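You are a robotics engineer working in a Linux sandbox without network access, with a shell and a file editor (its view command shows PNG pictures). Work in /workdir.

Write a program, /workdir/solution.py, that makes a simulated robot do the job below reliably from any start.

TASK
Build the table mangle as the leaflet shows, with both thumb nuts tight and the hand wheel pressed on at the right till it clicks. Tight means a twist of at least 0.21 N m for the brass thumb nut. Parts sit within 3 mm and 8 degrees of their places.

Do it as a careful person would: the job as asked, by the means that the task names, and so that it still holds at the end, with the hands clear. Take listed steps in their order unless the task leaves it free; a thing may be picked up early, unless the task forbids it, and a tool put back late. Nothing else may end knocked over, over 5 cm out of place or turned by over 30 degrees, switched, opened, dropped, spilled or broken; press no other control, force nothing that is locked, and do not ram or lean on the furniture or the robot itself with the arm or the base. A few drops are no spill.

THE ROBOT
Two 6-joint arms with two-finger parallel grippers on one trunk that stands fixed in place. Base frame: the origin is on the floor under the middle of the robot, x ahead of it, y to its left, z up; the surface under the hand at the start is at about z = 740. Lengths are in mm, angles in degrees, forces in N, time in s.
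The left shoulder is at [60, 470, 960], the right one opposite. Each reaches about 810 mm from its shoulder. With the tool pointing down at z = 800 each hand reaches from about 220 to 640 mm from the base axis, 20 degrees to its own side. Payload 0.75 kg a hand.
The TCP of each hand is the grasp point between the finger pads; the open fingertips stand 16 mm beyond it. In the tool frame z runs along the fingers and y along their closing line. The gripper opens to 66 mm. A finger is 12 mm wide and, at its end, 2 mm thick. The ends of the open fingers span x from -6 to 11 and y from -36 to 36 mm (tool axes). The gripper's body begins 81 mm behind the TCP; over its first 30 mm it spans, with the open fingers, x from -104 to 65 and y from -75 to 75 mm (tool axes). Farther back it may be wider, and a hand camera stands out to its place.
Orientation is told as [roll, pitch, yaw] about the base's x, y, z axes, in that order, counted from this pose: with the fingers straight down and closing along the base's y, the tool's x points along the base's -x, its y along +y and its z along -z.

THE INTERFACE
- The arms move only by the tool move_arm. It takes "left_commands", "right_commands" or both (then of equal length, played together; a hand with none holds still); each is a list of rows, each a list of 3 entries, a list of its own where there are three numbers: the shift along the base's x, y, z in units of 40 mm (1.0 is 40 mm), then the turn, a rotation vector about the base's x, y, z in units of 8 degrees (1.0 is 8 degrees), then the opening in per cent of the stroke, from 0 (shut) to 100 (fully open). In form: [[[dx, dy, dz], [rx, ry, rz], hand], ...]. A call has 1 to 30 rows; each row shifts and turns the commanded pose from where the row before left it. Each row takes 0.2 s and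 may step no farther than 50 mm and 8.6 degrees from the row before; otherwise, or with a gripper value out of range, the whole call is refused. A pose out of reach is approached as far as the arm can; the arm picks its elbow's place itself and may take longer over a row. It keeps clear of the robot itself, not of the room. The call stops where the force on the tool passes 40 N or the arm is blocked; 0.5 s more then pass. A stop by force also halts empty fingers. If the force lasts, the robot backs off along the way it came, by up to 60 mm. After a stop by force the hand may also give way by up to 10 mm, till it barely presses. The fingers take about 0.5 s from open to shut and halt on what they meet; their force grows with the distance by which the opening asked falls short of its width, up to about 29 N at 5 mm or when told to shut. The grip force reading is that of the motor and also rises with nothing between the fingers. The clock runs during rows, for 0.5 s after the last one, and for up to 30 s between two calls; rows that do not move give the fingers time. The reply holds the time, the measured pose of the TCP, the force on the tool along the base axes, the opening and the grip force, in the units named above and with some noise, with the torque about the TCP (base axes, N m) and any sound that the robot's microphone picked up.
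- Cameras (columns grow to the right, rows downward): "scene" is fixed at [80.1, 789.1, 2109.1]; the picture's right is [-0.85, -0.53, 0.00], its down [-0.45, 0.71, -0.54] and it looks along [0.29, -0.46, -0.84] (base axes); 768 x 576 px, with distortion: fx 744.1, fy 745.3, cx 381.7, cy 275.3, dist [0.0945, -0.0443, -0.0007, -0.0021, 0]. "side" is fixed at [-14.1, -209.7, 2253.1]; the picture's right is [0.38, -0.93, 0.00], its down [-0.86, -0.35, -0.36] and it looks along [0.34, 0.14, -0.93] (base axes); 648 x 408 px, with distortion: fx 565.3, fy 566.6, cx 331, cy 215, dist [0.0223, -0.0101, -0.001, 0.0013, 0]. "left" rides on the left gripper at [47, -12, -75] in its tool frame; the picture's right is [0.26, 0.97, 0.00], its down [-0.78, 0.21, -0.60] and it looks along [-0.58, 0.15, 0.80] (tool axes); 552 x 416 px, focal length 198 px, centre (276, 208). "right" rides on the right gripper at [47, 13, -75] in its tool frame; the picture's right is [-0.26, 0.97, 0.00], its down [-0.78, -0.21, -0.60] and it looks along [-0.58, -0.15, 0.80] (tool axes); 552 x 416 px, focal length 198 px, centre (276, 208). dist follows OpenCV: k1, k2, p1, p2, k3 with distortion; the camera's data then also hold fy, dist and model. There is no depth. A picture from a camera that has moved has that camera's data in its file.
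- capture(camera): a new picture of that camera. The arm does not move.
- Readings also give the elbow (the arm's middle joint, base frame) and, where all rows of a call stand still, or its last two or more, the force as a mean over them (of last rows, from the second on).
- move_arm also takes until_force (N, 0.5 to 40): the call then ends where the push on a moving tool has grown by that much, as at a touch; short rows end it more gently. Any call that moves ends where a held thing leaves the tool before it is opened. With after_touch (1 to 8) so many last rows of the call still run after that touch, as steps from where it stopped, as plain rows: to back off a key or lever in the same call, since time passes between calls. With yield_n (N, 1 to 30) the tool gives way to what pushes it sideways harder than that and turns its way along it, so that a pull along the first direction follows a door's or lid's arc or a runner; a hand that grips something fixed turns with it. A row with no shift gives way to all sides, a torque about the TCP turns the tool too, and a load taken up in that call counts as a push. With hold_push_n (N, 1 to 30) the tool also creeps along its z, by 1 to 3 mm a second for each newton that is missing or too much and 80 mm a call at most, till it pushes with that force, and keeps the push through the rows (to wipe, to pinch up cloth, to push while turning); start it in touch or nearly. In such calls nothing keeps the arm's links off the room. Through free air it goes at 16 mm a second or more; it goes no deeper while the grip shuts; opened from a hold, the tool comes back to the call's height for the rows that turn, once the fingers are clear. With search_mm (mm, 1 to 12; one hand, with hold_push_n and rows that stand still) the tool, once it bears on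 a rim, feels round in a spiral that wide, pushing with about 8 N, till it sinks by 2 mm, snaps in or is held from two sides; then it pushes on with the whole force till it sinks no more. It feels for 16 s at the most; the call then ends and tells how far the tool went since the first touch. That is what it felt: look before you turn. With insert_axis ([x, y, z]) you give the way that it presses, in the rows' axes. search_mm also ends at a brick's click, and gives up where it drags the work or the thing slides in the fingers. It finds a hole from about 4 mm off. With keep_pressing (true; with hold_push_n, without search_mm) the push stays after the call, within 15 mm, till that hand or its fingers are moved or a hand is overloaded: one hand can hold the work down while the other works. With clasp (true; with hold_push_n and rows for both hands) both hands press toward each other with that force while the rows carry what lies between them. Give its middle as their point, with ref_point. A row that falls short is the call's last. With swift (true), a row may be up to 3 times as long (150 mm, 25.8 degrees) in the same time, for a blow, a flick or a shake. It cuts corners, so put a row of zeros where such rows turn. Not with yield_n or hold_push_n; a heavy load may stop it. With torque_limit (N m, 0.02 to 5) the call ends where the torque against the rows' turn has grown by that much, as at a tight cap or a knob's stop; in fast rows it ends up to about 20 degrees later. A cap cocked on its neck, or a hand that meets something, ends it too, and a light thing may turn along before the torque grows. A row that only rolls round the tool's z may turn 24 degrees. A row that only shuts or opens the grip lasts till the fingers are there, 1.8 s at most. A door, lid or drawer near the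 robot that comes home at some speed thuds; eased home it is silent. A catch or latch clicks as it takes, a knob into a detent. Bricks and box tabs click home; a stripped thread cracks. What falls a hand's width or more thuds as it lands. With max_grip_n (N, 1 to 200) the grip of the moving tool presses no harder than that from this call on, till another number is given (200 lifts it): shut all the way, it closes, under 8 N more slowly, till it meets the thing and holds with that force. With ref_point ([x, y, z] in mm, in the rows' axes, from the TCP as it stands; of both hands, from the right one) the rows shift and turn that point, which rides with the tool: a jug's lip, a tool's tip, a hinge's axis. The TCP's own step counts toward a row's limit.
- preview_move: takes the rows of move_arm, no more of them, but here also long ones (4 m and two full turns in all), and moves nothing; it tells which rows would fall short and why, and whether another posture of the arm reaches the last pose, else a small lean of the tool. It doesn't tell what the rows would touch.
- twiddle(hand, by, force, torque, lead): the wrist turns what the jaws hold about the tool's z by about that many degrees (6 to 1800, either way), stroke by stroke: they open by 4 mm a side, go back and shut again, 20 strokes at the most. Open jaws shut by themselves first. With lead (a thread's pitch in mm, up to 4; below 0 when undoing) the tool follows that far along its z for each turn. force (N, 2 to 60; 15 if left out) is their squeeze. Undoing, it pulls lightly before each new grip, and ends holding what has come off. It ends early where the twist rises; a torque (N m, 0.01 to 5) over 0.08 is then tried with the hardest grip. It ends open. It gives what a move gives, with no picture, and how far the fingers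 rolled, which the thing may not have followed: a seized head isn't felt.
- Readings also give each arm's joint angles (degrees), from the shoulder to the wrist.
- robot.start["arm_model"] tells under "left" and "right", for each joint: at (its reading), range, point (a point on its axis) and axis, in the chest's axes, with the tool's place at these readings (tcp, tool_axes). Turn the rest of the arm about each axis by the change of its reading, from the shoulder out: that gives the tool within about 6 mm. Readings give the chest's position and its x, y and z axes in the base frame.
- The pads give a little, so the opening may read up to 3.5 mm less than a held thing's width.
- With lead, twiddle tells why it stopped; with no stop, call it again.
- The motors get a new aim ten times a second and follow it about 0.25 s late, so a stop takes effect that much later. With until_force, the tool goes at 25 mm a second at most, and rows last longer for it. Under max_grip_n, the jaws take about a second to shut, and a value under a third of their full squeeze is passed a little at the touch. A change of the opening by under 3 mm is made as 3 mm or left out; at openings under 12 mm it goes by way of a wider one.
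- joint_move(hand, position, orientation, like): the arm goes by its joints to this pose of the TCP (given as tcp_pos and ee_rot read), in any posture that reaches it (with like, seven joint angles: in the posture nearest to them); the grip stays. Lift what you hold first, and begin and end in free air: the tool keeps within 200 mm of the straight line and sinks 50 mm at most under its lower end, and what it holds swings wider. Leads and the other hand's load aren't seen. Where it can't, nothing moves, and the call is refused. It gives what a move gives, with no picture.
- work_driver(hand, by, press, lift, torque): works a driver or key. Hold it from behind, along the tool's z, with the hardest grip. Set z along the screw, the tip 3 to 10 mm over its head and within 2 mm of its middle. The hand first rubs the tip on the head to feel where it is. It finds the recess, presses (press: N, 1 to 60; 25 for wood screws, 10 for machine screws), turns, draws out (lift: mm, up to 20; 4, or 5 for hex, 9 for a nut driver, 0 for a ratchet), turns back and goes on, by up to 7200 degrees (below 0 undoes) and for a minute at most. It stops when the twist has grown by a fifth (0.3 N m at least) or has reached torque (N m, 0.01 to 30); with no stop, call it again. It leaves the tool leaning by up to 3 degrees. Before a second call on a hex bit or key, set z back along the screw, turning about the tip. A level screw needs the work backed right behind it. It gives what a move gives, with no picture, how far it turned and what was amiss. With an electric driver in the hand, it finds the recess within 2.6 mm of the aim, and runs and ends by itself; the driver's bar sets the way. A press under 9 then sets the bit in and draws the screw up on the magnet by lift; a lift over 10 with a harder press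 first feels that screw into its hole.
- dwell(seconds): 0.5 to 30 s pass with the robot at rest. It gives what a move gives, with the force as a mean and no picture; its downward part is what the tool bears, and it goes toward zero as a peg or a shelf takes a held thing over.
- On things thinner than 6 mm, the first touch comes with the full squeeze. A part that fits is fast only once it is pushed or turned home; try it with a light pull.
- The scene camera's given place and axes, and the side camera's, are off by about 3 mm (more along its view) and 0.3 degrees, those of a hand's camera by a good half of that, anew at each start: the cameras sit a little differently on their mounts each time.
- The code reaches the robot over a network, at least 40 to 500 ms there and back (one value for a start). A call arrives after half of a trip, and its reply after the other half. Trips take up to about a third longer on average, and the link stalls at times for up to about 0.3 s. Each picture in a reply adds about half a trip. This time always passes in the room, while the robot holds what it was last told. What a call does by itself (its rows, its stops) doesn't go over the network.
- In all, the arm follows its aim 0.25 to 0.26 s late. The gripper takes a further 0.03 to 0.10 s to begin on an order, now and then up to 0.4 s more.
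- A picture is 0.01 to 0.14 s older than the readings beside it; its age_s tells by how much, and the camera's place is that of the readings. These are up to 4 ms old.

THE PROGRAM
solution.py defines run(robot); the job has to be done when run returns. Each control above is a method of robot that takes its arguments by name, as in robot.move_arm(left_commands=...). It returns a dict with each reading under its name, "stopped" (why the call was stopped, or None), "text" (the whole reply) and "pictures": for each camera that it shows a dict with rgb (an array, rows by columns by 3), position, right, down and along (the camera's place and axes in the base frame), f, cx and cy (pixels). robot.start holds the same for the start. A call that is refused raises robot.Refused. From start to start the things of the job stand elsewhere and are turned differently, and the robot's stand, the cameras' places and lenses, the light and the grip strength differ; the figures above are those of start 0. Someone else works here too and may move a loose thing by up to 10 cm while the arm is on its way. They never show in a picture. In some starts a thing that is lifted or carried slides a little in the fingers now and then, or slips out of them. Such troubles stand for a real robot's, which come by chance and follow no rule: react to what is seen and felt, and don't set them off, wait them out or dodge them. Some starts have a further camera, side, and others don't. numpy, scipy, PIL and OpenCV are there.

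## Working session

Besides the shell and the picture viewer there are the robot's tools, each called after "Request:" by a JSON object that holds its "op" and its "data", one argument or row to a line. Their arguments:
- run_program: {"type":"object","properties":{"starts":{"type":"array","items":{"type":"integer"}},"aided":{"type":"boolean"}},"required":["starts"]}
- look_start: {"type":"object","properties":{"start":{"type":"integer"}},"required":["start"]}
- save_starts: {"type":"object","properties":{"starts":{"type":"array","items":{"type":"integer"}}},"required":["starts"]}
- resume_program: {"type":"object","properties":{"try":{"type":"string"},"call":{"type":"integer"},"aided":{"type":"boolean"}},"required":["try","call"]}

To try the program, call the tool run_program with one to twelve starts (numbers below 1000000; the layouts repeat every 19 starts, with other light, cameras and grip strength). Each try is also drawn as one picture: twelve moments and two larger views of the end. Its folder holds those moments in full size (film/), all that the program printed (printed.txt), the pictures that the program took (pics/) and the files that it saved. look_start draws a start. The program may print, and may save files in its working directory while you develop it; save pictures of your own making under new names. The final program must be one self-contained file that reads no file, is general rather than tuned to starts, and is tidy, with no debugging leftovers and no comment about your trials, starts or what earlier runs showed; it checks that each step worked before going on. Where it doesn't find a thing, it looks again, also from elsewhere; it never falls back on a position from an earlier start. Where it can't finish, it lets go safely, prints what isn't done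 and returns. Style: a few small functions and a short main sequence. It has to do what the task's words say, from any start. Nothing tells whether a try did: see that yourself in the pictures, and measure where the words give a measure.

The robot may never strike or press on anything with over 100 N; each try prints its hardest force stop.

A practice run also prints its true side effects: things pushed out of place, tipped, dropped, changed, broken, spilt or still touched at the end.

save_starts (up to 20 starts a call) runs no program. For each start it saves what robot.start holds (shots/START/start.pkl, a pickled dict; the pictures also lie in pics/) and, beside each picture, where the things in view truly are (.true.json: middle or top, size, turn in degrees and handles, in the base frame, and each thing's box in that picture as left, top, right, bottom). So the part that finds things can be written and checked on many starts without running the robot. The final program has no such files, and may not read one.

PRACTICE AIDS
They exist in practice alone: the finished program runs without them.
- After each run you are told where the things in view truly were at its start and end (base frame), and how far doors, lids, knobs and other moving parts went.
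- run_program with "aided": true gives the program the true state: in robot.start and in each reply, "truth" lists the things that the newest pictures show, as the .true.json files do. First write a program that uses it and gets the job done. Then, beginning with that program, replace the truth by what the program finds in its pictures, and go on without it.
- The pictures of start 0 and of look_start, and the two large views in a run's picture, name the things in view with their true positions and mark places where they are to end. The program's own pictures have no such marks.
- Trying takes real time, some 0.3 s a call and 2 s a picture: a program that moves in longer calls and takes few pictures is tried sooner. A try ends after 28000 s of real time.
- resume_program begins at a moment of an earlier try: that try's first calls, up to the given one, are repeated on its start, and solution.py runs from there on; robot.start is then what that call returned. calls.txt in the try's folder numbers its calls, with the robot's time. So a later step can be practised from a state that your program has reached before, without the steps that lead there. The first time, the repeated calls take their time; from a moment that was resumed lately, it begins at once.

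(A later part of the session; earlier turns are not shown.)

```bash
cd /workdir && cat src/a_geo.py src/b_kin.py src/c_shape.py src/d_models.py
```

```text
"""Builds the table mangle with two arms, guided by the hand cameras.

Lengths are in mm and angles in degrees; a pose is a 4 x 4 matrix in the base frame.
"""
import collections
import itertools

import cv2
import numpy as np
from numpy.linalg import inv, norm
from scipy.optimize import least_squares
from scipy.spatial import ConvexHull
from scipy.spatial.transform import Rotation


class Trouble(Exception):
    """A step did not work out."""


# ---------------------------------------------------------------- poses

X, Y, Z = 0, 1, 2


def turn(axis, degrees):
    """Rotation(s) about a coordinate axis."""
    a = np.radians(degrees)
    i, j = (axis + 1) % 3, (axis + 2) % 3
    T = np.tile(np.eye(4), np.shape(a) + (1, 1))
    T[..., i, i] = T[..., j, j] = np.cos(a)
    T[..., j, i], T[..., i, j] = np.sin(a), -np.sin(a)
    return T


def shift(x=0, y=0, z=0):
    T = np.eye(4)
    T[:3, 3] = x, y, z
    return T


def carry(T, points):
    """The points as seen from outside the pose(s) T."""
    return points @ np.swapaxes(T[..., :3, :3], -1, -2) + T[..., None, :3, 3]


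def pose_of(step):
    """Pose(s) from a shift and a rotation vector."""
    T = np.tile(np.eye(4), step.shape[:-1] + (1, 1))
    T[..., :3, 3], T[..., :3, :3] = step[..., :3], Rotation.from_rotvec(step[..., 3:], degrees=True).as_matrix()
    return T


def step_between(A, B):
    """Shift and rotation vector, in base axes, that lead from pose(s) A to B."""
    spin = Rotation.from_matrix(B[..., :3, :3] @ np.swapaxes(A[..., :3, :3], -1, -2))
    return np.concatenate([B[..., :3, 3] - A[..., :3, 3], spin.as_rotvec(degrees=True)], -1)


def stepped(T, step):
    """Pose T after a shift and a turn about its own origin, both in base axes."""
    return shift(*T[:3, 3]) @ pose_of(step) @ shift(*-T[:3, 3]) @ T


def unit(v):
    return v / np.maximum(norm(v, axis=-1, keepdims=True), 1e-9)
# ---------------------------------------------------------------- kinematics

SIDE = {'left': -1, 'right': 1}
UPPER_ARM, FOREARM, HAND_LENGTH = (60, 0, 300), 300, 199.7


def shoulder(hand):
    return np.array([60, -470 * SIDE[hand], 960.0])


def links(hand, q):
    """Poses of upper arm, forearm, wrist and tool for joint angles q."""
    s, q = SIDE[hand], np.moveaxis(np.asarray(q, float), -1, 0)
    upper = shift(*shoulder(hand)) @ turn(Z, s * q[0]) @ turn(Y, q[1])
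    fore = upper @ shift(*UPPER_ARM) @ turn(Y, q[2])
    wrist = fore @ shift(z=FOREARM) @ turn(Z, s * q[3]) @ turn(Y, q[4])
    return upper, fore, wrist, wrist @ turn(Z, s * q[5]) @ shift(z=HAND_LENGTH)


def forward(hand, q):
    return links(hand, q)[3]


def inverse(hand, T, bend):
    """Joint angles for tool pose(s) T, the wrist bent by the sign of bend; NaN if out of reach."""
    s, a, b = SIDE[hand], norm(UPPER_ARM), FOREARM
    w = T[..., :3, 3] - HAND_LENGTH * T[..., :3, 2] - shoulder(hand)
    d, crook = norm(w, axis=-1), np.arctan2(UPPER_ARM[0], UPPER_ARM[2])
    with np.errstate(invalid='ignore'):
        elbow = np.arccos((d * d - a * a - b * b) / (2 * a * b)) + crook
        lift = np.arccos(w[..., 2] / d) - np.arccos((d * d + a * a - b * b) / (2 * a * d)) - crook
    waist = np.arctan2(w[..., 1], w[..., 0])
    M = turn(Y, -np.degrees(lift + elbow)) @ turn(Z, -np.degrees(waist)) @ T
    k = np.where(np.asarray(bend) < 0, -1, 1)
    return np.degrees(np.stack([s * waist, lift, elbow,
                                s * np.arctan2(k * M[..., 1, 2], k * M[..., 0, 2]),
                                k * np.arccos(np.clip(M[..., 2, 2], -1, 1)),
                                s * np.arctan2(k * M[..., 2, 1], -k * M[..., 2, 0])], -1))


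def jacobian(hand, q):
    """Tool step per degree of each joint (6 x 6)."""
    return step_between(forward(hand, q), forward(hand, q + 0.01 * np.eye(6))).T / 0.01


def stages(a, b):
    """Stops on the way between two rows of joint angles, close enough to leave no doubt of the posture.

    The wrist passes its straight position with the other joints at rest."""
    corners = [a, b]
    if a[4] * b[4] < 0:
        straight, bend = a + (b - a) * a[4] / (a[4] - b[4]), np.eye(6)[4] * 9 * np.sign(a[4])
        corners = [a, straight + bend, straight - bend, b]
    return [q for u, v in itertools.pairwise(corners)
            for q in np.linspace(u, v, int((abs(v - u) / [45, 30, 45, 55, 55, 100]).max()) + 2)[1:]]


def fill_in(stops, spacing):
    """Rows of joint angles along the stops, such that the hand moves by about spacing mm a row."""
    levers = np.radians([800, 800, 500, 250, 250, 120])
    return np.vstack([stops[0], *[np.linspace(a, b, int(norm((b - a) * levers) / spacing) + 2)[1:]
                                  for a, b in itertools.pairwise(stops)]])


def leeway(q):
    """Degrees left to the nearest joint limit or singular posture; negative if there are none."""
    q = np.moveaxis(q, -1, 0)
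    room = [110 - abs(q[0]), 68 - q[1], q[1] + 60, q[2] - 18, 160 - q[2], 168 - abs(q[3]),
            abs(q[4]) - 10, 116 - q[4], q[4] + 98, 168 - abs(q[5])]
    return np.nan_to_num(np.min(room, axis=0), nan=-99)
# ---------------------------------------------------------------- shapes


def box(x0, x1, y0, y1, z0, z1):
    return np.array(list(itertools.product((x0, x1), (y0, y1), (z0, z1))), float)


def rod(radius, z0, z1, x=0, y=0, tip=None, sides=20):
    """Upright cylinder, or cone that narrows to the radius tip."""
    a = np.linspace(0, 2 * np.pi, sides, endpoint=False)
    ring = np.c_[np.cos(a), np.sin(a), 0 * a] * (1 + 3.3 / sides ** 2)
    return np.vstack([ring * radius + [x, y, z0], ring * (tip or radius) + [x, y, z1]])


def axle(radius, y0, y1, tip=None):
    return rod(radius, y0, y1, tip=tip)[:, [0, 2, 1]]


def mirrored(points, axis):
    return [points, points * np.where(np.arange(3) == axis, -1, 1)]


class Shape:
    """Convex solids, each with a colour, their edges rounded. A 'hole' only adds its rim to the outline."""

    def __init__(self, rounding=0, **colours):
        solids = [(ConvexHull(p), colour) for colour, group in colours.items() for p in group]
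        edges = [(*edge, colour) for hull, colour in solids for edge in self.edges_of(hull)]
        self.points, self.along, self.face_a, self.face_b, self.edge_colour = map(np.array, zip(*edges))
        bluntness = (self.face_a * self.face_b).sum(1, keepdims=True)
        self.sharp = bluntness[:, 0] < 0.85
        self.rounding = rounding * (self.sharp & (self.edge_colour != 'hole'))[:, None]
        self.cores = self.points - self.rounding * (self.face_a + self.face_b) / (1 + bluntness)
        self.hulls, names = zip(*[s for s in solids if s[1] != 'hole'])
        self.colours = np.array(names + ('',))
        planes = [np.unique(hull.equations.round(4), axis=0) for hull in self.hulls]
        self.planes = np.array([np.resize(p, (max(map(len, planes)), 4)) for p in planes])
        self.plane_counts = [len(p) for p in planes]
        self.low = np.array([hull.min_bound for hull in self.hulls])
        self.high = np.array([hull.max_bound for hull in self.hulls])
        self.corners = box(*np.c_[self.low.min(0), self.high.max(0)].ravel())
        self.middle = self.corners.mean(0)
        self.radius = norm(self.corners[0] - self.middle)
        self.skins = {}

    @staticmethod
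    def edges_of(hull):
        """Samples along the edges: place, direction and the normals of both faces."""
        normals, spacing = hull.equations[:, :3], np.clip(hull.area ** 0.5 / 25, 2, 4)
        for f, (corners, neighbours) in enumerate(zip(hull.simplices, hull.neighbors)):
            for k, g in enumerate(neighbours):
                if g > f and normals[f] @ normals[g] < 0.9999:
                    a, b = hull.points[np.delete(corners, k)]
                    count = max(1, round(norm(b - a) / spacing))
                    for t in (np.arange(count) + 0.5) / count:
                        yield a + t * (b - a), unit(b - a), normals[f], normals[g]

    def skin(self, spacing):
        """Points all over the surface."""
        if spacing not in self.skins:
            cloud = [hull.points for hull in self.hulls] + [self.points[self.edge_colour != 'hole']]
            for a, b, c in (hull.points[t] for hull in self.hulls for t in hull.simplices):
                u, v = np.meshgrid(*[np.linspace(0, 1, int(1.5 * norm(e - a) / spacing) + 2) for e in (b, c)])
                cloud.append(a + np.outer(u[u + v <= 1], b - a) + np.outer(v[u + v <= 1], c - a))
            cloud = np.vstack(cloud)
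            self.skins[spacing] = cloud[np.unique(cloud // spacing, axis=0, return_index=True)[1]]
        return self.skins[spacing]

    def gap(self, points, far):
        """Distance of the points from the shape, up to far; negative inside."""
        gap = np.full(len(points), float(far))
        near = np.flatnonzero(((points > self.corners[0] - far) & (points < self.corners[-1] + far)).all(1))
        for planes, count, low, high in zip(self.planes, self.plane_counts, self.low, self.high):
            i = near[((points[near] > low - far) & (points[near] < high + far)).all(1)]
            if len(i):
                gap[i] = np.minimum(gap[i], (points[i] @ planes[:count, :3].T + planes[:count, 3]).max(1))
        return gap

    def cast(self, eye, rays):
        """Where the rays first meet the shape: multiple of the ray, colour and normal."""
        rays = np.where(abs(rays) < 1e-9, 1e-9, rays)
        a, b = (self.low - eye) / rays[:, None], (self.high - eye) / rays[:, None]
        ray, solid = np.nonzero(np.maximum(np.minimum(a, b).max(2), 0) < np.maximum(a, b).min(2))
        planes = self.planes[solid]
        slope = np.einsum('npk,nk->np', planes[..., :3], rays[ray]) + 1e-12
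        t = -(planes[..., :3] @ eye + planes[..., 3]) / slope
        entries = np.where(slope < 0, t, -np.inf)
        entry = entries.max(1, initial=-np.inf)
        hit = np.flatnonzero((entry > 0) & (entry < np.where(slope > 0, t, np.inf).min(1, initial=np.inf)))
        hit = hit[np.argsort(-entry[hit])]
        depth, which, normal = np.full(len(rays), np.inf), np.full(len(rays), -1), np.zeros_like(rays)
        depth[ray[hit]], which[ray[hit]] = entry[hit], solid[hit]
        normal[ray[hit]] = planes[hit, entries[hit].argmax(1), :3]
        return depth, self.colours[which], normal


class Body:
    """A shape at a pose."""

    def __init__(self, shape, pose=None):
        self.shape, self.pose = shape, pose

    def middle(self):
        return carry(self.pose, self.shape.middle[None])[0]

    def cast(self, eye, rays):
        return self.shape.cast(carry(inv(self.pose), eye[None])[0], rays @ self.pose[:3, :3])


def gaps(shape, poses, bodies, spacing=5, far=20):
    """Least distance, up to far, between the shape at each of the poses and the bodies."""
    least = np.full(len(poses), float(far))
    for body in bodies:
        T = inv(body.pose) @ poses
        corners = carry(T, shape.corners)
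        near = np.flatnonzero(((corners.max(1) > body.shape.corners[0] - far)
                               & (corners.min(1) < body.shape.corners[-1] + far)).all(1))
        if len(near):
            points = carry(T[near], shape.skin(spacing)).reshape(-1, 3)
            least[near] = np.minimum(least[near], body.shape.gap(points, far).reshape(len(near), -1).min(1))
    return least
# ---------------------------------------------------------------- the robot and the things

# A finger's y counts outward from its pad.
FINGER = Shape(hand=[np.vstack([box(-2.5, 8, 0, 2.5, 16, 16), box(-6, 11.5, 1, 8, 0, 0),
                                box(-22, 19, 4.5, 23, -40, -40)]),
                     box(-25, 22, 5, 27, -74, -40), axle(13, 5, 26) + [18, 0, -52]])
PALM = {hand: Shape(hand=[box(-26, 26, -76, 76, -105, -73), box(-39, 39, -45, 45, -140, -73),
                          box(38, 66, 12 * s - 12, 12 * s + 12, -96, -72),
                          box(-113, -39, -28, 28, -140, -95), box(-38, 38, -38, 38, -235, -140)])
        for hand, s in SIDE.items()}
UPPER_LINK = Shape(hand=[box(-45, 45, -50, 50, -40, 340), box(0, 100, -50, 50, 260, 340)])
FORE_LINK = Shape(hand=[box(-38, 38, -42, 42, -40, 320)])
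PLATFORM = Body(Shape(hand=[box(-300, 185, -700, 700, 0, 840)]), np.eye(4))
TABLE = Shape(table=[box(-272, 450, -700, 700, -100, 0)])


def finger_poses(tool, width):
    out = np.eye(4) + np.multiply.outer(width / 2, shift(y=1) - np.eye(4))
    return [tool @ out, tool @ np.diag([1., -1, 1, 1]) @ out]


def both_ways(points):
    return [piece for half in mirrored(points, X) for piece in mirrored(half, Y)]


def wall(a, b, inner_a, inner_b, height):
    return np.array([[*corner, z] for corner in (a, b, inner_a, inner_b) for z in (0, height)])


# The frame's origin lies on the table, midway between the slots; y runs along the rollers.
# Each part has the frame's axes as it sits in the mangle, but for the wheel, whose axis is z.
FRAME = Shape(1.5, green=[box(-69.7, 49.3, -124.6, 124.6, 1.3, 10.4), *mirrored(box(-26.4, 26.4, 87.2, 102.9, 10.4, 49.5), Y),
                          *mirrored(box(-63.7, -26.4, 87.2, 102.9, 10.4, 66.6), Y),
                          *both_ways(box(12.6, 26.4, 87.2, 102.9, 49.5, 166.3))],
              steel=[*mirrored(rod(3.8, 66.6, 83.8, -52, 95, 2.5), Y),
                     rod(2.7, 166.3, 191, -19.5, 95), rod(2.7, 166.3, 191, 19.5, -95)])
LEAFLET = Shape(white=[carry(turn(Y, 33), box(0, 3, -214, 214, 0, 317))])
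LEAFLET_ZONE = Shape(white=[np.vstack([box(95, 450, -620, 50, 0, 0), box(260, 450, -620, 50, 280, 280)])])
REST = Shape(wood=[box(-74, 74, -70, 70, 0, 8), *both_ways(box(17, 27, 52, 68, 8, 15)),
                   *both_ways(box(57.5, 67.5, 52, 68, 8, 15))])
PAN = Shape(tin=[box(-26, 26, -81, 81, 0, 2), *mirrored(box(27.5, 28.7, -78, 78, 0, 23.5), X),
                 *mirrored(box(-23, 23, 82.8, 84, 0, 23.5), Y),
                 *both_ways(wall((28.7, 78), (27, 82.3), (27.5, 78), (26.2, 81.5), 23.5)),
                 *both_ways(wall((23, 84), (27, 82.3), (23, 82.8), (26.2, 81.5), 23.5))])
BEARING = Shape(1, wood=[box(-11.9, 11.9, -8.75, 8.75, 0, 14.8), *mirrored(box(-17.8, 17.8, 8.75, 12.45, 0, 14.8), Y),
                         *mirrored(box(5.7, 11.9, -8.75, 8.75, 14.8, 26.7), X),
                         *both_ways(box(5.7, 17.8, 8.75, 12.45, 14.8, 26.7))])
GREY_ROLLER = Shape(grey=[axle(20, -75, 75)], steel=[axle(4.6, -141, 111), *mirrored(axle(12.3, 75, 81, 4.6), Y)])
CREAM_ROLLER = Shape(brass=[*mirrored(axle(11.8, 75, 103), Y), *mirrored(axle(16.9, 75, 82), Y),
                            *mirrored(axle(16.9, 82, 85.8, 11.8), Y)], cream=[axle(20, -75.2, 75.2)])
BLOCK = Shape(1, black=[box(-11.9, 11.9, -8.8, 8.8, 0, 19.4), *mirrored(box(-17.9, 17.9, 8.8, 12.5, 5.7, 19.4), Y)],
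              steel=[rod(3.85, 19.4, 25.5), rod(3.85, 25.5, 28.9, tip=2.6)])
BUFFER = Shape(0.5, red=[rod(10.9, 0, 24.4)], hole=[rod(4.5, 0, 24.4)])
BAR = Shape(1, green=[box(-28.1, 28.1, -111.9, 111.9, 0, 8.1), box(-8, 8, -47, 47, 8.1, 25.5)],
            hole=[rod(3.6, 0, 8.1, -19.5, 95), rod(3.6, 0, 8.1, 19.5, -95)])
NUT = Shape(0.6, brass=[rod(7.85, 0, 6.2), rod(13.4, 6.2, 17.1)], hole=[rod(3, 0, 17.1)])
BOARD = Shape(1, wood=[box(-21, 21, -110.2, 110.2, 0, 11.8)], hole=mirrored(rod(4.6, 0, 11.8, 0, 95), Y))
RIM = np.vstack([carry(turn(Z, a), box(37, 46.3, 0, 0, 0, 9.5)) for a in (0, 22.5)])
WHEEL = Shape(red=[rod(11.7, 0, 33.5), *carry(turn(Z, np.arange(16) * 22.5), RIM),
                   *carry(turn(Z, np.arange(4) * 90), box(11, 37.5, -2.7, 2.7, 1.9, 6.8))],
              wood=[rod(5.3, 9.5, 32, 40.7)])
```

```bash
cd /workdir && cat src/e_vision.py src/f_arm.py
```

```text
# ---------------------------------------------------------------- seeing

# Colours beside the table's: centre and spread of log(R/G), log(B/G) and log(G).
COLOURS = {'green': ((-0.52, -0.16, -1.0), (0.22, 0.2, 1.0)),
           'red': ((1.1, -0.13, -1.7), (0.5, 0.35, 1.5)),
           'wood': ((0.37, -0.46, -1.1), (0.19, 0.24, 1.3)),
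           'brass': ((0.36, -1.22, -0.8), (0.38, 0.4, 1.3)),
           'black': ((-0.02, 0.1, -1.8), (0.15, 0.18, 0.75)),
           'grey': ((-0.05, 0.13, -0.9), (0.1, 0.09, 0.55)),
           'tin': ((0.0, 0.14, -0.6), (0.14, 0.08, 0.8))}


def sample(image, pixels):
    """Interpolated values at an array of pixel rows."""
    return cv2.remap(image, pixels.astype(np.float32), None, cv2.INTER_LINEAR, borderMode=cv2.BORDER_REPLICATE)


class Camera:
    """A hand camera at a pose of the tool, with the fingers before it."""

    def __init__(self, arm, tool):
        self.focal, self.centre, self.in_tool, self.width = arm.focal, arm.centre, arm.camera_in_tool(), arm.width
        self.pose = tool @ self.in_tool

    def tool(self):
        return self.pose @ inv(self.in_tool)

    def eye(self):
        return self.pose[:3, 3]

    def pixels(self, points):
        local = carry(inv(self.pose), points)
        return self.focal * local[..., :2] / np.maximum(local[..., 2:], 1e-3) + self.centre

    def rays(self, pixels):
        """Rays of unit depth through the pixels."""
        return np.c_[(pixels - self.centre) / self.focal, np.ones(len(pixels))] @ self.pose[:3, :3].T

    def shows(self, points, others=()):
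        """Which points lie in the picture, hidden neither by the hand nor by other bodies."""
        pixels = self.pixels(points)
        seen = (pixels > 4).all(1) & (pixels < 2 * self.centre - [5, 28]).all(1)
        for body in [Body(FINGER, T) for T in finger_poses(self.tool(), self.width)] + list(others):
            i = np.flatnonzero(seen)
            rays, to = points[i] - self.eye(), body.middle() - self.eye()
            i = i[norm(np.cross(unit(rays), to), axis=1) < body.shape.radius]
            if len(i):
                seen[i] = body.cast(self.eye(), points[i] - self.eye())[0] > 0.995
        return seen


def camera_pose(picture):
    T = shift(*picture['position'])
    T[:3, :3] = Rotation.from_matrix(np.transpose([picture[k] for k in ('right', 'down', 'along')])).as_matrix()
    return T


class View(Camera):
    """A picture of a hand camera."""

    def __init__(self, arm, picture):
        super().__init__(arm, arm.tool())
        self.hand, self.q, self.rgb = arm.hand, arm.q, np.float32(picture['rgb'])
        self.as_read = inv(forward(self.hand, self.q)) @ camera_pose(picture)
        self.pose = arm.drift @ self.pose_with(arm.errors)
        self.tones, self.shares = None, {}

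    def pose_with(self, errors):
        """The camera's pose, given the arm's errors: those of the joints, the camera's mount and the base."""
        return shift(*errors[12:]) @ forward(self.hand, self.q + errors[:6]) @ self.as_read @ pose_of(errors[6:12])

    def balance(self, table, usual):
        """Takes the table's colour in this picture as the measure for all colours."""
        spots = carry(table, np.array(list(itertools.product(range(-220, 160, 8), range(-450, 450, 8), [0]))))
        logs = np.log(cv2.GaussianBlur(self.rgb, (0, 0), 0.6) + 6)
        tones = np.dstack([logs[..., 0] - logs[..., 1], logs[..., 2] - logs[..., 1], logs[..., 1]])
        found = sample(tones, np.vstack([self.pixels(spots[self.shows(spots)]), self.centre])[None])[0]
        found = found[found[:, 2] > np.percentile(found[:, 2], 90) - 0.4]
        level = np.median(found, axis=0) if len(found) > 100 else np.zeros(3)
        if usual is not None:
            level = np.r_[usual[:2], level[2] if abs(level - usual)[:2].max() < 0.05 and len(found) > 100 else usual[2]]
        self.tones = np.float32(tones - level)
        return level

    def share(self, colour):
        """How much each pixel looks like the colour, from 0 to 1."""
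        if colour not in self.shares:
            centre, spread = np.float32(COLOURS[colour])
            self.shares[colour] = 1 / (1 + (((self.tones - centre) / spread) ** 2).sum(2) ** 3 / 8)
        return self.shares[colour]


def outline(view, body, others, reach):
    """Edge samples that the view should show: model points, pixels, outward normals, inner colours."""
    shape, eye = body.shape, view.eye()
    sight = carry(inv(body.pose), eye[None]) - shape.points
    a, b = (sight * shape.face_a).sum(1) > 0, (sight * shape.face_b).sum(1) > 0
    i = np.flatnonzero((a != b) | (a & b & shape.sharp))
    points = carry(body.pose, shape.points[i])
    depth = (points - eye) @ view.pose[:3, 2]
    keep = (depth > 20) & (body.cast(eye, points - eye)[0] > 1 - 0.4 / norm(points - eye, axis=1))
    i, points, depth = i[keep], points[keep], depth[keep, None]
    pixels = view.pixels(points)
    normals = unit(view.pixels(points + shape.along[i] @ body.pose[:3, :3].T * 0.1) - pixels)[:, ::-1] * [1, -1]
    (t1, c1, n1), (t2, c2, n2) = (body.cast(eye, view.rays(pixels + s * normals)) for s in (1.2, -1.2))
    jump = abs(np.minimum(t1, 999) - np.minimum(t2, 999)) > 0.07 * depth[:, 0]
    keep = (c1 != c2) | jump | ((c1 != '') & ((n1 * n2).sum(1) < 0.85)) | (shape.edge_colour[i] == 'hole')
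    normals[t1 < t2] *= -1
    inner = np.where(c1 == c2, '', np.where(t1 < t2, c1, c2))
    for s in (-min(reach, 3) - 1, 0, 2):
        keep[keep] = view.shows((eye + depth * view.rays(pixels + s * normals))[keep], others)
    i = i[keep]
    out, rim = unit(shape.face_a[i] + shape.face_b[i]), unit(np.cross(shape.along[i], sight[i]))
    out = np.where((a != b)[i, None], rim * np.sign((rim * out).sum(1, keepdims=True)), out)
    points = shape.cores[i] + shape.rounding[i] * out
    return points, view.pixels(carry(body.pose, points)), normals[keep], inner[keep]


def find_edges(view, pixels, normals, inner, reach):
    """Distance along each normal to the edge in the picture, and whether there is one.

    Far-reaching searches go by the colour inside, near ones by any change."""
    steps = np.arange(-reach - 1, reach + 1.01, 0.5)
    lines = pixels[:, None] + steps[:, None] * normals[:, None]
    profile = sample(view.rgb, lines)
    strength = norm(profile[:, 2:] - profile[:, :-2], axis=2) / np.sqrt(4 * profile.mean((1, 2)) + 1)[:, None]
    if reach > 3:
        strength[inner == ''] = 0
        for colour in set(inner) & set(COLOURS):
            share = sample(view.share(colour), lines[inner == colour])
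            strength[inner == colour] = 4 * (share[:, :-2] - share[:, 2:])
    steps = steps[1:-1]
    best = np.clip((strength * np.exp(-0.5 * (steps / reach) ** 2)).argmax(1), 1, len(steps) - 2)
    a, b, c = (strength[np.arange(len(best)), best + k] for k in (-1, 0, 1))
    offset = steps[best] + 0.25 * np.clip((a - c) / np.minimum(a - 2 * b + c, -1e-6), -2, 2)
    return offset, (b >= a) & (b >= c) & (b > 0.4)


class Fit:
    """Moves a body so that its edges meet those in the views.

    doubt tells how far it may be off in shift and turn, along the axes of the pose pivot."""

    def __init__(self, body, views, others, doubt, pivot, reaches=(3, 2, 2), step=np.zeros(6)):
        self.pivot, self.step = pivot, step
        self.body = Body(body.shape, pivot @ pose_of(step) @ inv(pivot) @ body.pose)
        self.prior = self.weight = np.diag(1 / np.maximum(doubt, 1e-3) ** 2)
        self.expected, self.score = 0, 0
        for reach in reaches:
            matches = [m for m in (self.match(view, others, reach) for view in views) if m]
            for _ in range(3):
                self.improve(matches, reach)
                self.body.pose = self.pivot @ pose_of(self.step) @ inv(self.pivot) @ body.pose
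            self.expected = sum(m[4] for m in matches)
            self.met = sum((abs(self.misses(*m[:4])) < 1).sum() for m in matches)
            self.score = self.met / (self.expected + 10)
        self.pose = self.body.pose

    def match(self, view, others, reach):
        points, pixels, normals, inner = outline(view, self.body, others, reach)
        if len(points) > 5:
            offset, found = find_edges(view, pixels, normals, inner, reach)
            return view, points[found], normals[found], (pixels + offset[:, None] * normals)[found], len(points)

    def misses(self, view, points, normals, targets):
        return ((targets - view.pixels(carry(self.body.pose, points))) * normals).sum(1)

    def improve(self, matches, reach):
        """One robust Gauss-Newton step."""
        self.weight, pull = self.prior.copy(), -self.prior @ self.step
        for view, points, normals, targets, count in matches:
            miss, world = self.misses(view, points, normals, targets), carry(self.body.pose, points)
            local = carry(inv(view.pose), world)
            slope = np.c_[normals, -(normals * local[:, :2]).sum(1) / local[:, 2]] * view.focal / local[:, 2:]
            slope = slope @ view.pose[:3, :3].T @ self.pivot[:3, :3]
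            J = np.c_[slope, np.radians(np.cross(carry(inv(self.pivot), world) - self.step[:3], slope))]
            w = 1 / (1 + (miss / (0.3 * reach)) ** 2) / (0.3 * reach) ** 2 / max(1, count / 40)
            self.weight += J.T @ (J * w[:, None])
            pull += J.T @ (miss * w)
        self.step = self.step + np.linalg.solve(self.weight, pull)


def best_fit(body, views, others, doubt, pivot):
    """Like Fit, but begun from the most promising of many trial steps."""
    random, starts = np.random.default_rng(0), [np.zeros(6)]
    outlines = [(view, *outline(view, body, others, 3)) for view in views]
    outlines = [(view, *(a[::len(a) // 120 + 1] for a in arrays)) for view, *arrays in outlines if len(arrays[0]) > 5]

    def merit(steps):
        poses, total = pivot @ pose_of(steps) @ inv(pivot) @ body.pose, -0.004 * ((steps / doubt) ** 2).sum(1)
        for view, points, _, normals, inner in outlines:
            within, beyond = (view.pixels(carry(poses, points)) + s * normals for s in (-1.8, 1.8))
            fit = np.tanh(norm(np.sqrt(sample(view.rgb, within)) - np.sqrt(sample(view.rgb, beyond)), axis=2) / 2)
            for colour in set(inner) & set(COLOURS):
                a, b = (sample(view.share(colour), pixels[:, inner == colour]) for pixels in (within, beyond))
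                fit[:, inner == colour] += 0.7 * (a - b) + 0.3 * a
            total += fit.mean(1) / len(outlines)
        return total

    steps = random.normal(size=(1500, 6)) * doubt
    steps = steps[np.argsort(-merit(steps))[:25]]
    for scale in (0.25, 0.1):
        trials = steps[:, None] + random.normal(size=(len(steps), 40, 6)) * doubt * scale
        merits = merit(trials.reshape(-1, 6)).reshape(len(steps), -1)
        steps = trials[np.arange(len(steps)), merits.argmax(1)][np.argsort(-merits.max(1))]
    for step in steps:
        if len(starts) < 4 and all(norm((step - start) / doubt) > 0.8 for start in starts[1:]):
            starts.append(step)
    fits = [Fit(body, views, others, doubt, pivot, (3, 3, 2, 2), step) for step in starts]
    return max(fits, key=lambda fit: fit.score + 0.5 * merit(fit.step[None])[0])


def evidence(body, view, others):
    """How many more of the body's edges and colours the view shows than chance would."""
    _, pixels, normals, inner = outline(view, body, others, 2)
    if not len(pixels):
        return 0
    offset, found = find_edges(view, pixels, normals, inner, 2)
    shares = [sample(view.share(colour), (pixels - 1.2 * normals)[None, inner == colour])
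              for colour in set(inner) & set(COLOURS)]
    return (found & (abs(offset) < 1.3)).sum() - 0.35 * len(pixels) + sum((share - 0.5).sum() for share in shares)


def plan_view(shape, rest):
    """Points on top of the resting shape that have its main colour, and points around it."""
    body, corners = Body(shape, rest), carry(rest, shape.corners)
    low, high = corners.min(0), corners.max(0)
    spacing, margin = np.prod((high - low)[:2]) ** 0.5 / 8, 0.3 * high[2] + 2
    axes = [np.arange(a - margin - spacing, b + margin + 2 * spacing, spacing) for a, b in zip(low[:2], high[:2])]
    grid = np.array(list(itertools.product(*[a - a.mean() + m for a, m in zip(axes, (low + high) / 2)], [0])))
    eye = np.array([0, 0, 1e5])
    depth, colour, _ = body.cast(eye, grid - eye)
    distance = norm(grid[:, None] - grid[colour != ''], axis=2).min(1)
    inside = colour == shape.colours[0]
    ring = grid[(distance > margin + spacing / 2) & (distance <= margin + 1.5 * spacing)]
    return eye + depth[inside, None] * (grid[inside] - eye), ring + [0, 0, high[2] / 2]


def spot(view, shape, rest, area, others):
    """Poses on the table at which the resting shape would cover its colour best, with that measure."""
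    share, (inside, ring) = view.share(shape.colours[0]), plan_view(shape, rest)
    anchor = inside[norm(inside - inside.mean(0), axis=1).argmin()]
    places = area(max(3, shape.radius / 14)) + [0, 0, anchor[2]]
    places = places[sample(share, view.pixels(places)) > 0.4]
    places = places[view.shows(places, others)]
    for body in others:
        places = places[body.shape.gap(carry(inv(body.pose), places), 10) > 6]
    if not len(places):
        return []
    turns = turn(Z, np.arange(0, 360, 15 if shape.radius < 70 else 7.5)) @ shift(*-anchor)
    scores = np.array([sample(share, view.pixels(places[:, None] + carry(T, inside))).mean(1)
                       - sample(share, view.pixels(places[:, None] + carry(T, ring))).mean(1) for T in turns])
    found = []
    while len(found) < 3 and scores.max() > 0.25:
        k, i = np.unravel_index(scores.argmax(), scores.shape)
        found.append((scores[k, i], shift(*places[i]) @ turns[k] @ rest))
        scores[:, norm(places - places[i], axis=1) < shape.radius] = 0
    return found
# ---------------------------------------------------------------- moving one arm

STROKE = 66.0
ROW_GRAIN = np.repeat([0.1, 0.01], 3)  # to which the robot rounds a row's shift and turn
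ARM_WEIGHTS = np.array([9.5, 6.9, 3.7])  # N, lumped at the elbow, the wrist and the TCP
SOFTNESS = np.array([0, 0.171, 0.14, 0.53, 0.4, 0])  # degrees that each joint sags under 1 N m
FRICTION, FRICTION_GROWTH = np.array([0.07, 0.29, 0.45, 0.19, 0.2, 0.14]), np.array([0, 0.082, 0, 0, 0, 0])
MOST_STRAIN = 11.2  # N m; near this torque the shoulder rises slowly, beyond it not at all
ROUGH, FINE = np.array([4, 4, 6, 2, 2, 2]), np.array([1.5, 1.5, 2, 1.5, 1.5, 1.5])


class Stopped(Trouble):
    """The robot ended a move early."""


class Arm:
    """One arm. Poses are true ones; joint angles are as the arm reads them.

    A joint sags under its load, and only moves once its aim is far enough ahead to overcome
    its friction; so all aims lead by that much."""

    def __init__(self, robot, hand):
        self.robot, self.hand = robot, hand
        self.errors, self.drift, self.opening, self.load = np.zeros(15), np.eye(4), 100, None
        self.read(robot.start)
        self.aim, self.aim_known, self.heading = forward(hand, self.q), False, np.zeros(6)
        picture = robot.start['pictures'][hand]
        self.focal, self.centre = picture['f'], np.array([picture['cx'], picture['cy']])
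        self.mount = inv(forward(hand, self.q)) @ camera_pose(picture)
        self.table_tone = None

    def read(self, reply):
        q = np.delete(reply[self.hand + '_joint angles'], 2)
        J, miss = jacobian(self.hand, q)[:3], reply[self.hand + '_tcp_pos'] - forward(self.hand, q)[:3, 3]
        self.q = q + J.T @ np.linalg.solve(J @ J.T + 12 * np.eye(3), miss)
        self.width, self.reply = reply[self.hand + '_grip_width'], reply
        self.force, self.torque = (np.array(reply[self.hand + name]) for name in ('_ft_force', '_wrist_torque'))

    def base(self):
        return self.drift @ shift(*self.errors[12:])

    def tool(self, q=None):
        return self.base() @ forward(self.hand, (self.q if q is None else q) + self.errors[:6])

    def joints(self, tool, bend=None):
        bend = self.q[4] if bend is None else bend
        return inverse(self.hand, inv(self.base()) @ tool, bend) - self.errors[:6]

    def camera_in_tool(self):
        return self.mount @ pose_of(self.errors[6:12])

    def pieces(self, q, width):
        """Shapes of the arm, with their poses at joint angles q and the spacing to test them at."""
        upper, fore, _, tool = (self.base() @ link for link in links(self.hand, q + self.errors[:6]))
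        return [(UPPER_LINK, upper, 25), (FORE_LINK, fore, 12), *hand_pieces(self.hand, tool, width)]

    def bodies(self):
        return [Body(shape, pose) for shape, pose, _ in self.pieces(self.q, self.width)]

    def torques(self, q, load=None):
        """What each joint has to bear against gravity."""
        load = load or self.load
        nudged = links(self.hand, np.asarray(q)[..., None, :] + 0.01 * np.eye(7, 6))[1:]
        energy = np.stack([link[..., 2, 3] for link in nudged], -1) @ (ARM_WEIGHTS + [0, 0, load.weight if load else 0])
        return np.degrees(energy[..., :6] - energy[..., 6:]) / 10

    def strain(self, q, load=None):
        return -self.torques(q, load)[..., 1]

    def aims(self, q, heading):
        """Joint aims that leave the arm at q, each joint having last moved the way of its heading."""
        torques = self.torques(q)
        return q + SOFTNESS * torques + heading * (FRICTION + FRICTION_GROWTH * abs(torques))

    def take_in(self, reply):
        self.read(reply)
        if reply['stopped'] or 'out of reach' in reply['text']:
            self.aim, self.aim_known, self.heading = forward(self.hand, self.q), False, np.zeros(6)
        if reply['stopped']:
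            raise Stopped(f'the {self.hand} arm was {reply["stopped"]}')

    def send(self, aims, lengths, fingers=None, **options):
        """Sets the fingers, if asked, and plays rows that lead through the poses; each takes at least its length in rows."""
        rows = []
        if fingers is not None:
            self.opening = float(np.clip(100 * fingers / STROKE, 0, 100))
            rows.append([[0, 0, 0], [0, 0, 0], self.opening])
        for aim, length in zip(aims, lengths):
            step = step_between(self.aim, aim)
            for left in range(int(max(norm(step[:3]) / 48, norm(step[3:]) / 8.3, length)) + 1, 0, -1):
                step = np.round(step_between(self.aim, aim) / left / ROW_GRAIN) * ROW_GRAIN
                rows.append([(step[:3] / 40).tolist(), (step[3:] / 8).tolist(), self.opening])
                self.aim = stepped(self.aim, step)
        for i in range(0, len(rows), 30):
            self.take_in(self.robot.move_arm(**{self.hand + '_commands': rows[i:i + 30]}, **options))

    def set_fingers(self, width, **options):
        self.send([self.aim], [0], width, **options)

    def drive(self, path, pace=0, **options):
        """Goes through the joint angles of the path; each takes one row, or pace rows if that is more."""
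        path = np.array(path)
        if np.isnan(path).any() or abs(np.diff([self.q, *path], axis=0)).max() > 45:
            raise Trouble(f'the {self.hand} arm cannot go that way')
        if not self.aim_known:
            self.joint_move(self.q)
        steps, headings = np.diff([self.q, *path], axis=0), []
        for step in steps:
            self.heading = np.where(abs(step) > 0.04 / len(path), np.sign(step), self.heading * 0.5 ** (1 / len(path)))
            headings.append(self.heading)
        rising_rate = np.maximum(2.2 * (MOST_STRAIN + 0.3 - self.strain(path)), 0.3)
        self.send(forward(self.hand, self.aims(path, np.array(headings))),
                  np.maximum(-steps[:, 1] / rising_rate, pace - 1), **options)

    def joint_move(self, q):
        """Returns whether the robot took the move."""
        heading = np.clip(q - self.q, -1, 1)
        aim = self.aims(q, heading)
        tool = forward(self.hand, aim)
        angles = Rotation.from_matrix((tool @ turn(Y, 180))[:3, :3]).as_euler('xyz', degrees=True)
        try:
            reply = self.robot.joint_move(hand=self.hand, position=tool[:3, 3].tolist(),
                                          orientation=angles.tolist(), like=np.insert(aim, 2, 0).tolist())
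        except self.robot.Refused:
            return False
        self.aim, self.aim_known, self.heading = tool, True, heading
        self.take_in(reply)
        return True

    def swing(self, q):
        """Goes straight through joint space to joint angles nearby; by rows where the shoulder needs time."""
        heavy = q[1] < self.q[1] - 2 and self.strain([self.q, q]).max() > 9.8
        if heavy or not self.joint_move(q):
            self.drive(fill_in([self.q, q], 30)[1:])
        if abs(q - self.q).max() > 20:
            raise Trouble(f'the {self.hand} arm did not get where it was sent')

    def glide(self, goal, spacing=8, **options):
        """Goes straight to the tool pose, by about spacing mm a row."""
        start, step = self.tool(), step_between(self.tool(), goal)
        count = int(max(norm(step[:3]), 2 * norm(step[3:])) / spacing) + 1
        self.drive(self.joints(np.array([stepped(start, step * (k + 1) / count) for k in range(count)])), **options)

    def settle(self, goal, within=FINE, tries=6, point=np.eye(4)):
        """Corrects until the pose point, which rides with the tool, is where the goal puts it.

        Returns the step that is left."""
        for k in range(tries + 1):
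            here = self.tool() @ point
            miss = step_between(here, goal @ point)
            if norm(miss / within) < 1 or k == tries:
                return miss
            J = step_between(here, self.tool(self.q + 0.01 * np.eye(6)) @ point).T / 0.01 / within[:, None]
            damping = np.diag([1, 3, 1, 1, 1, 1]) * 0.06 / within[3] ** 2
            self.drive([self.q + np.linalg.solve(J.T @ J + damping, J.T @ (miss / within))])


def hand_pieces(hand, tool, width):
    return [(PALM[hand], tool, 9), *[(FINGER, pose, 4) for pose in finger_poses(tool, width)]]
```

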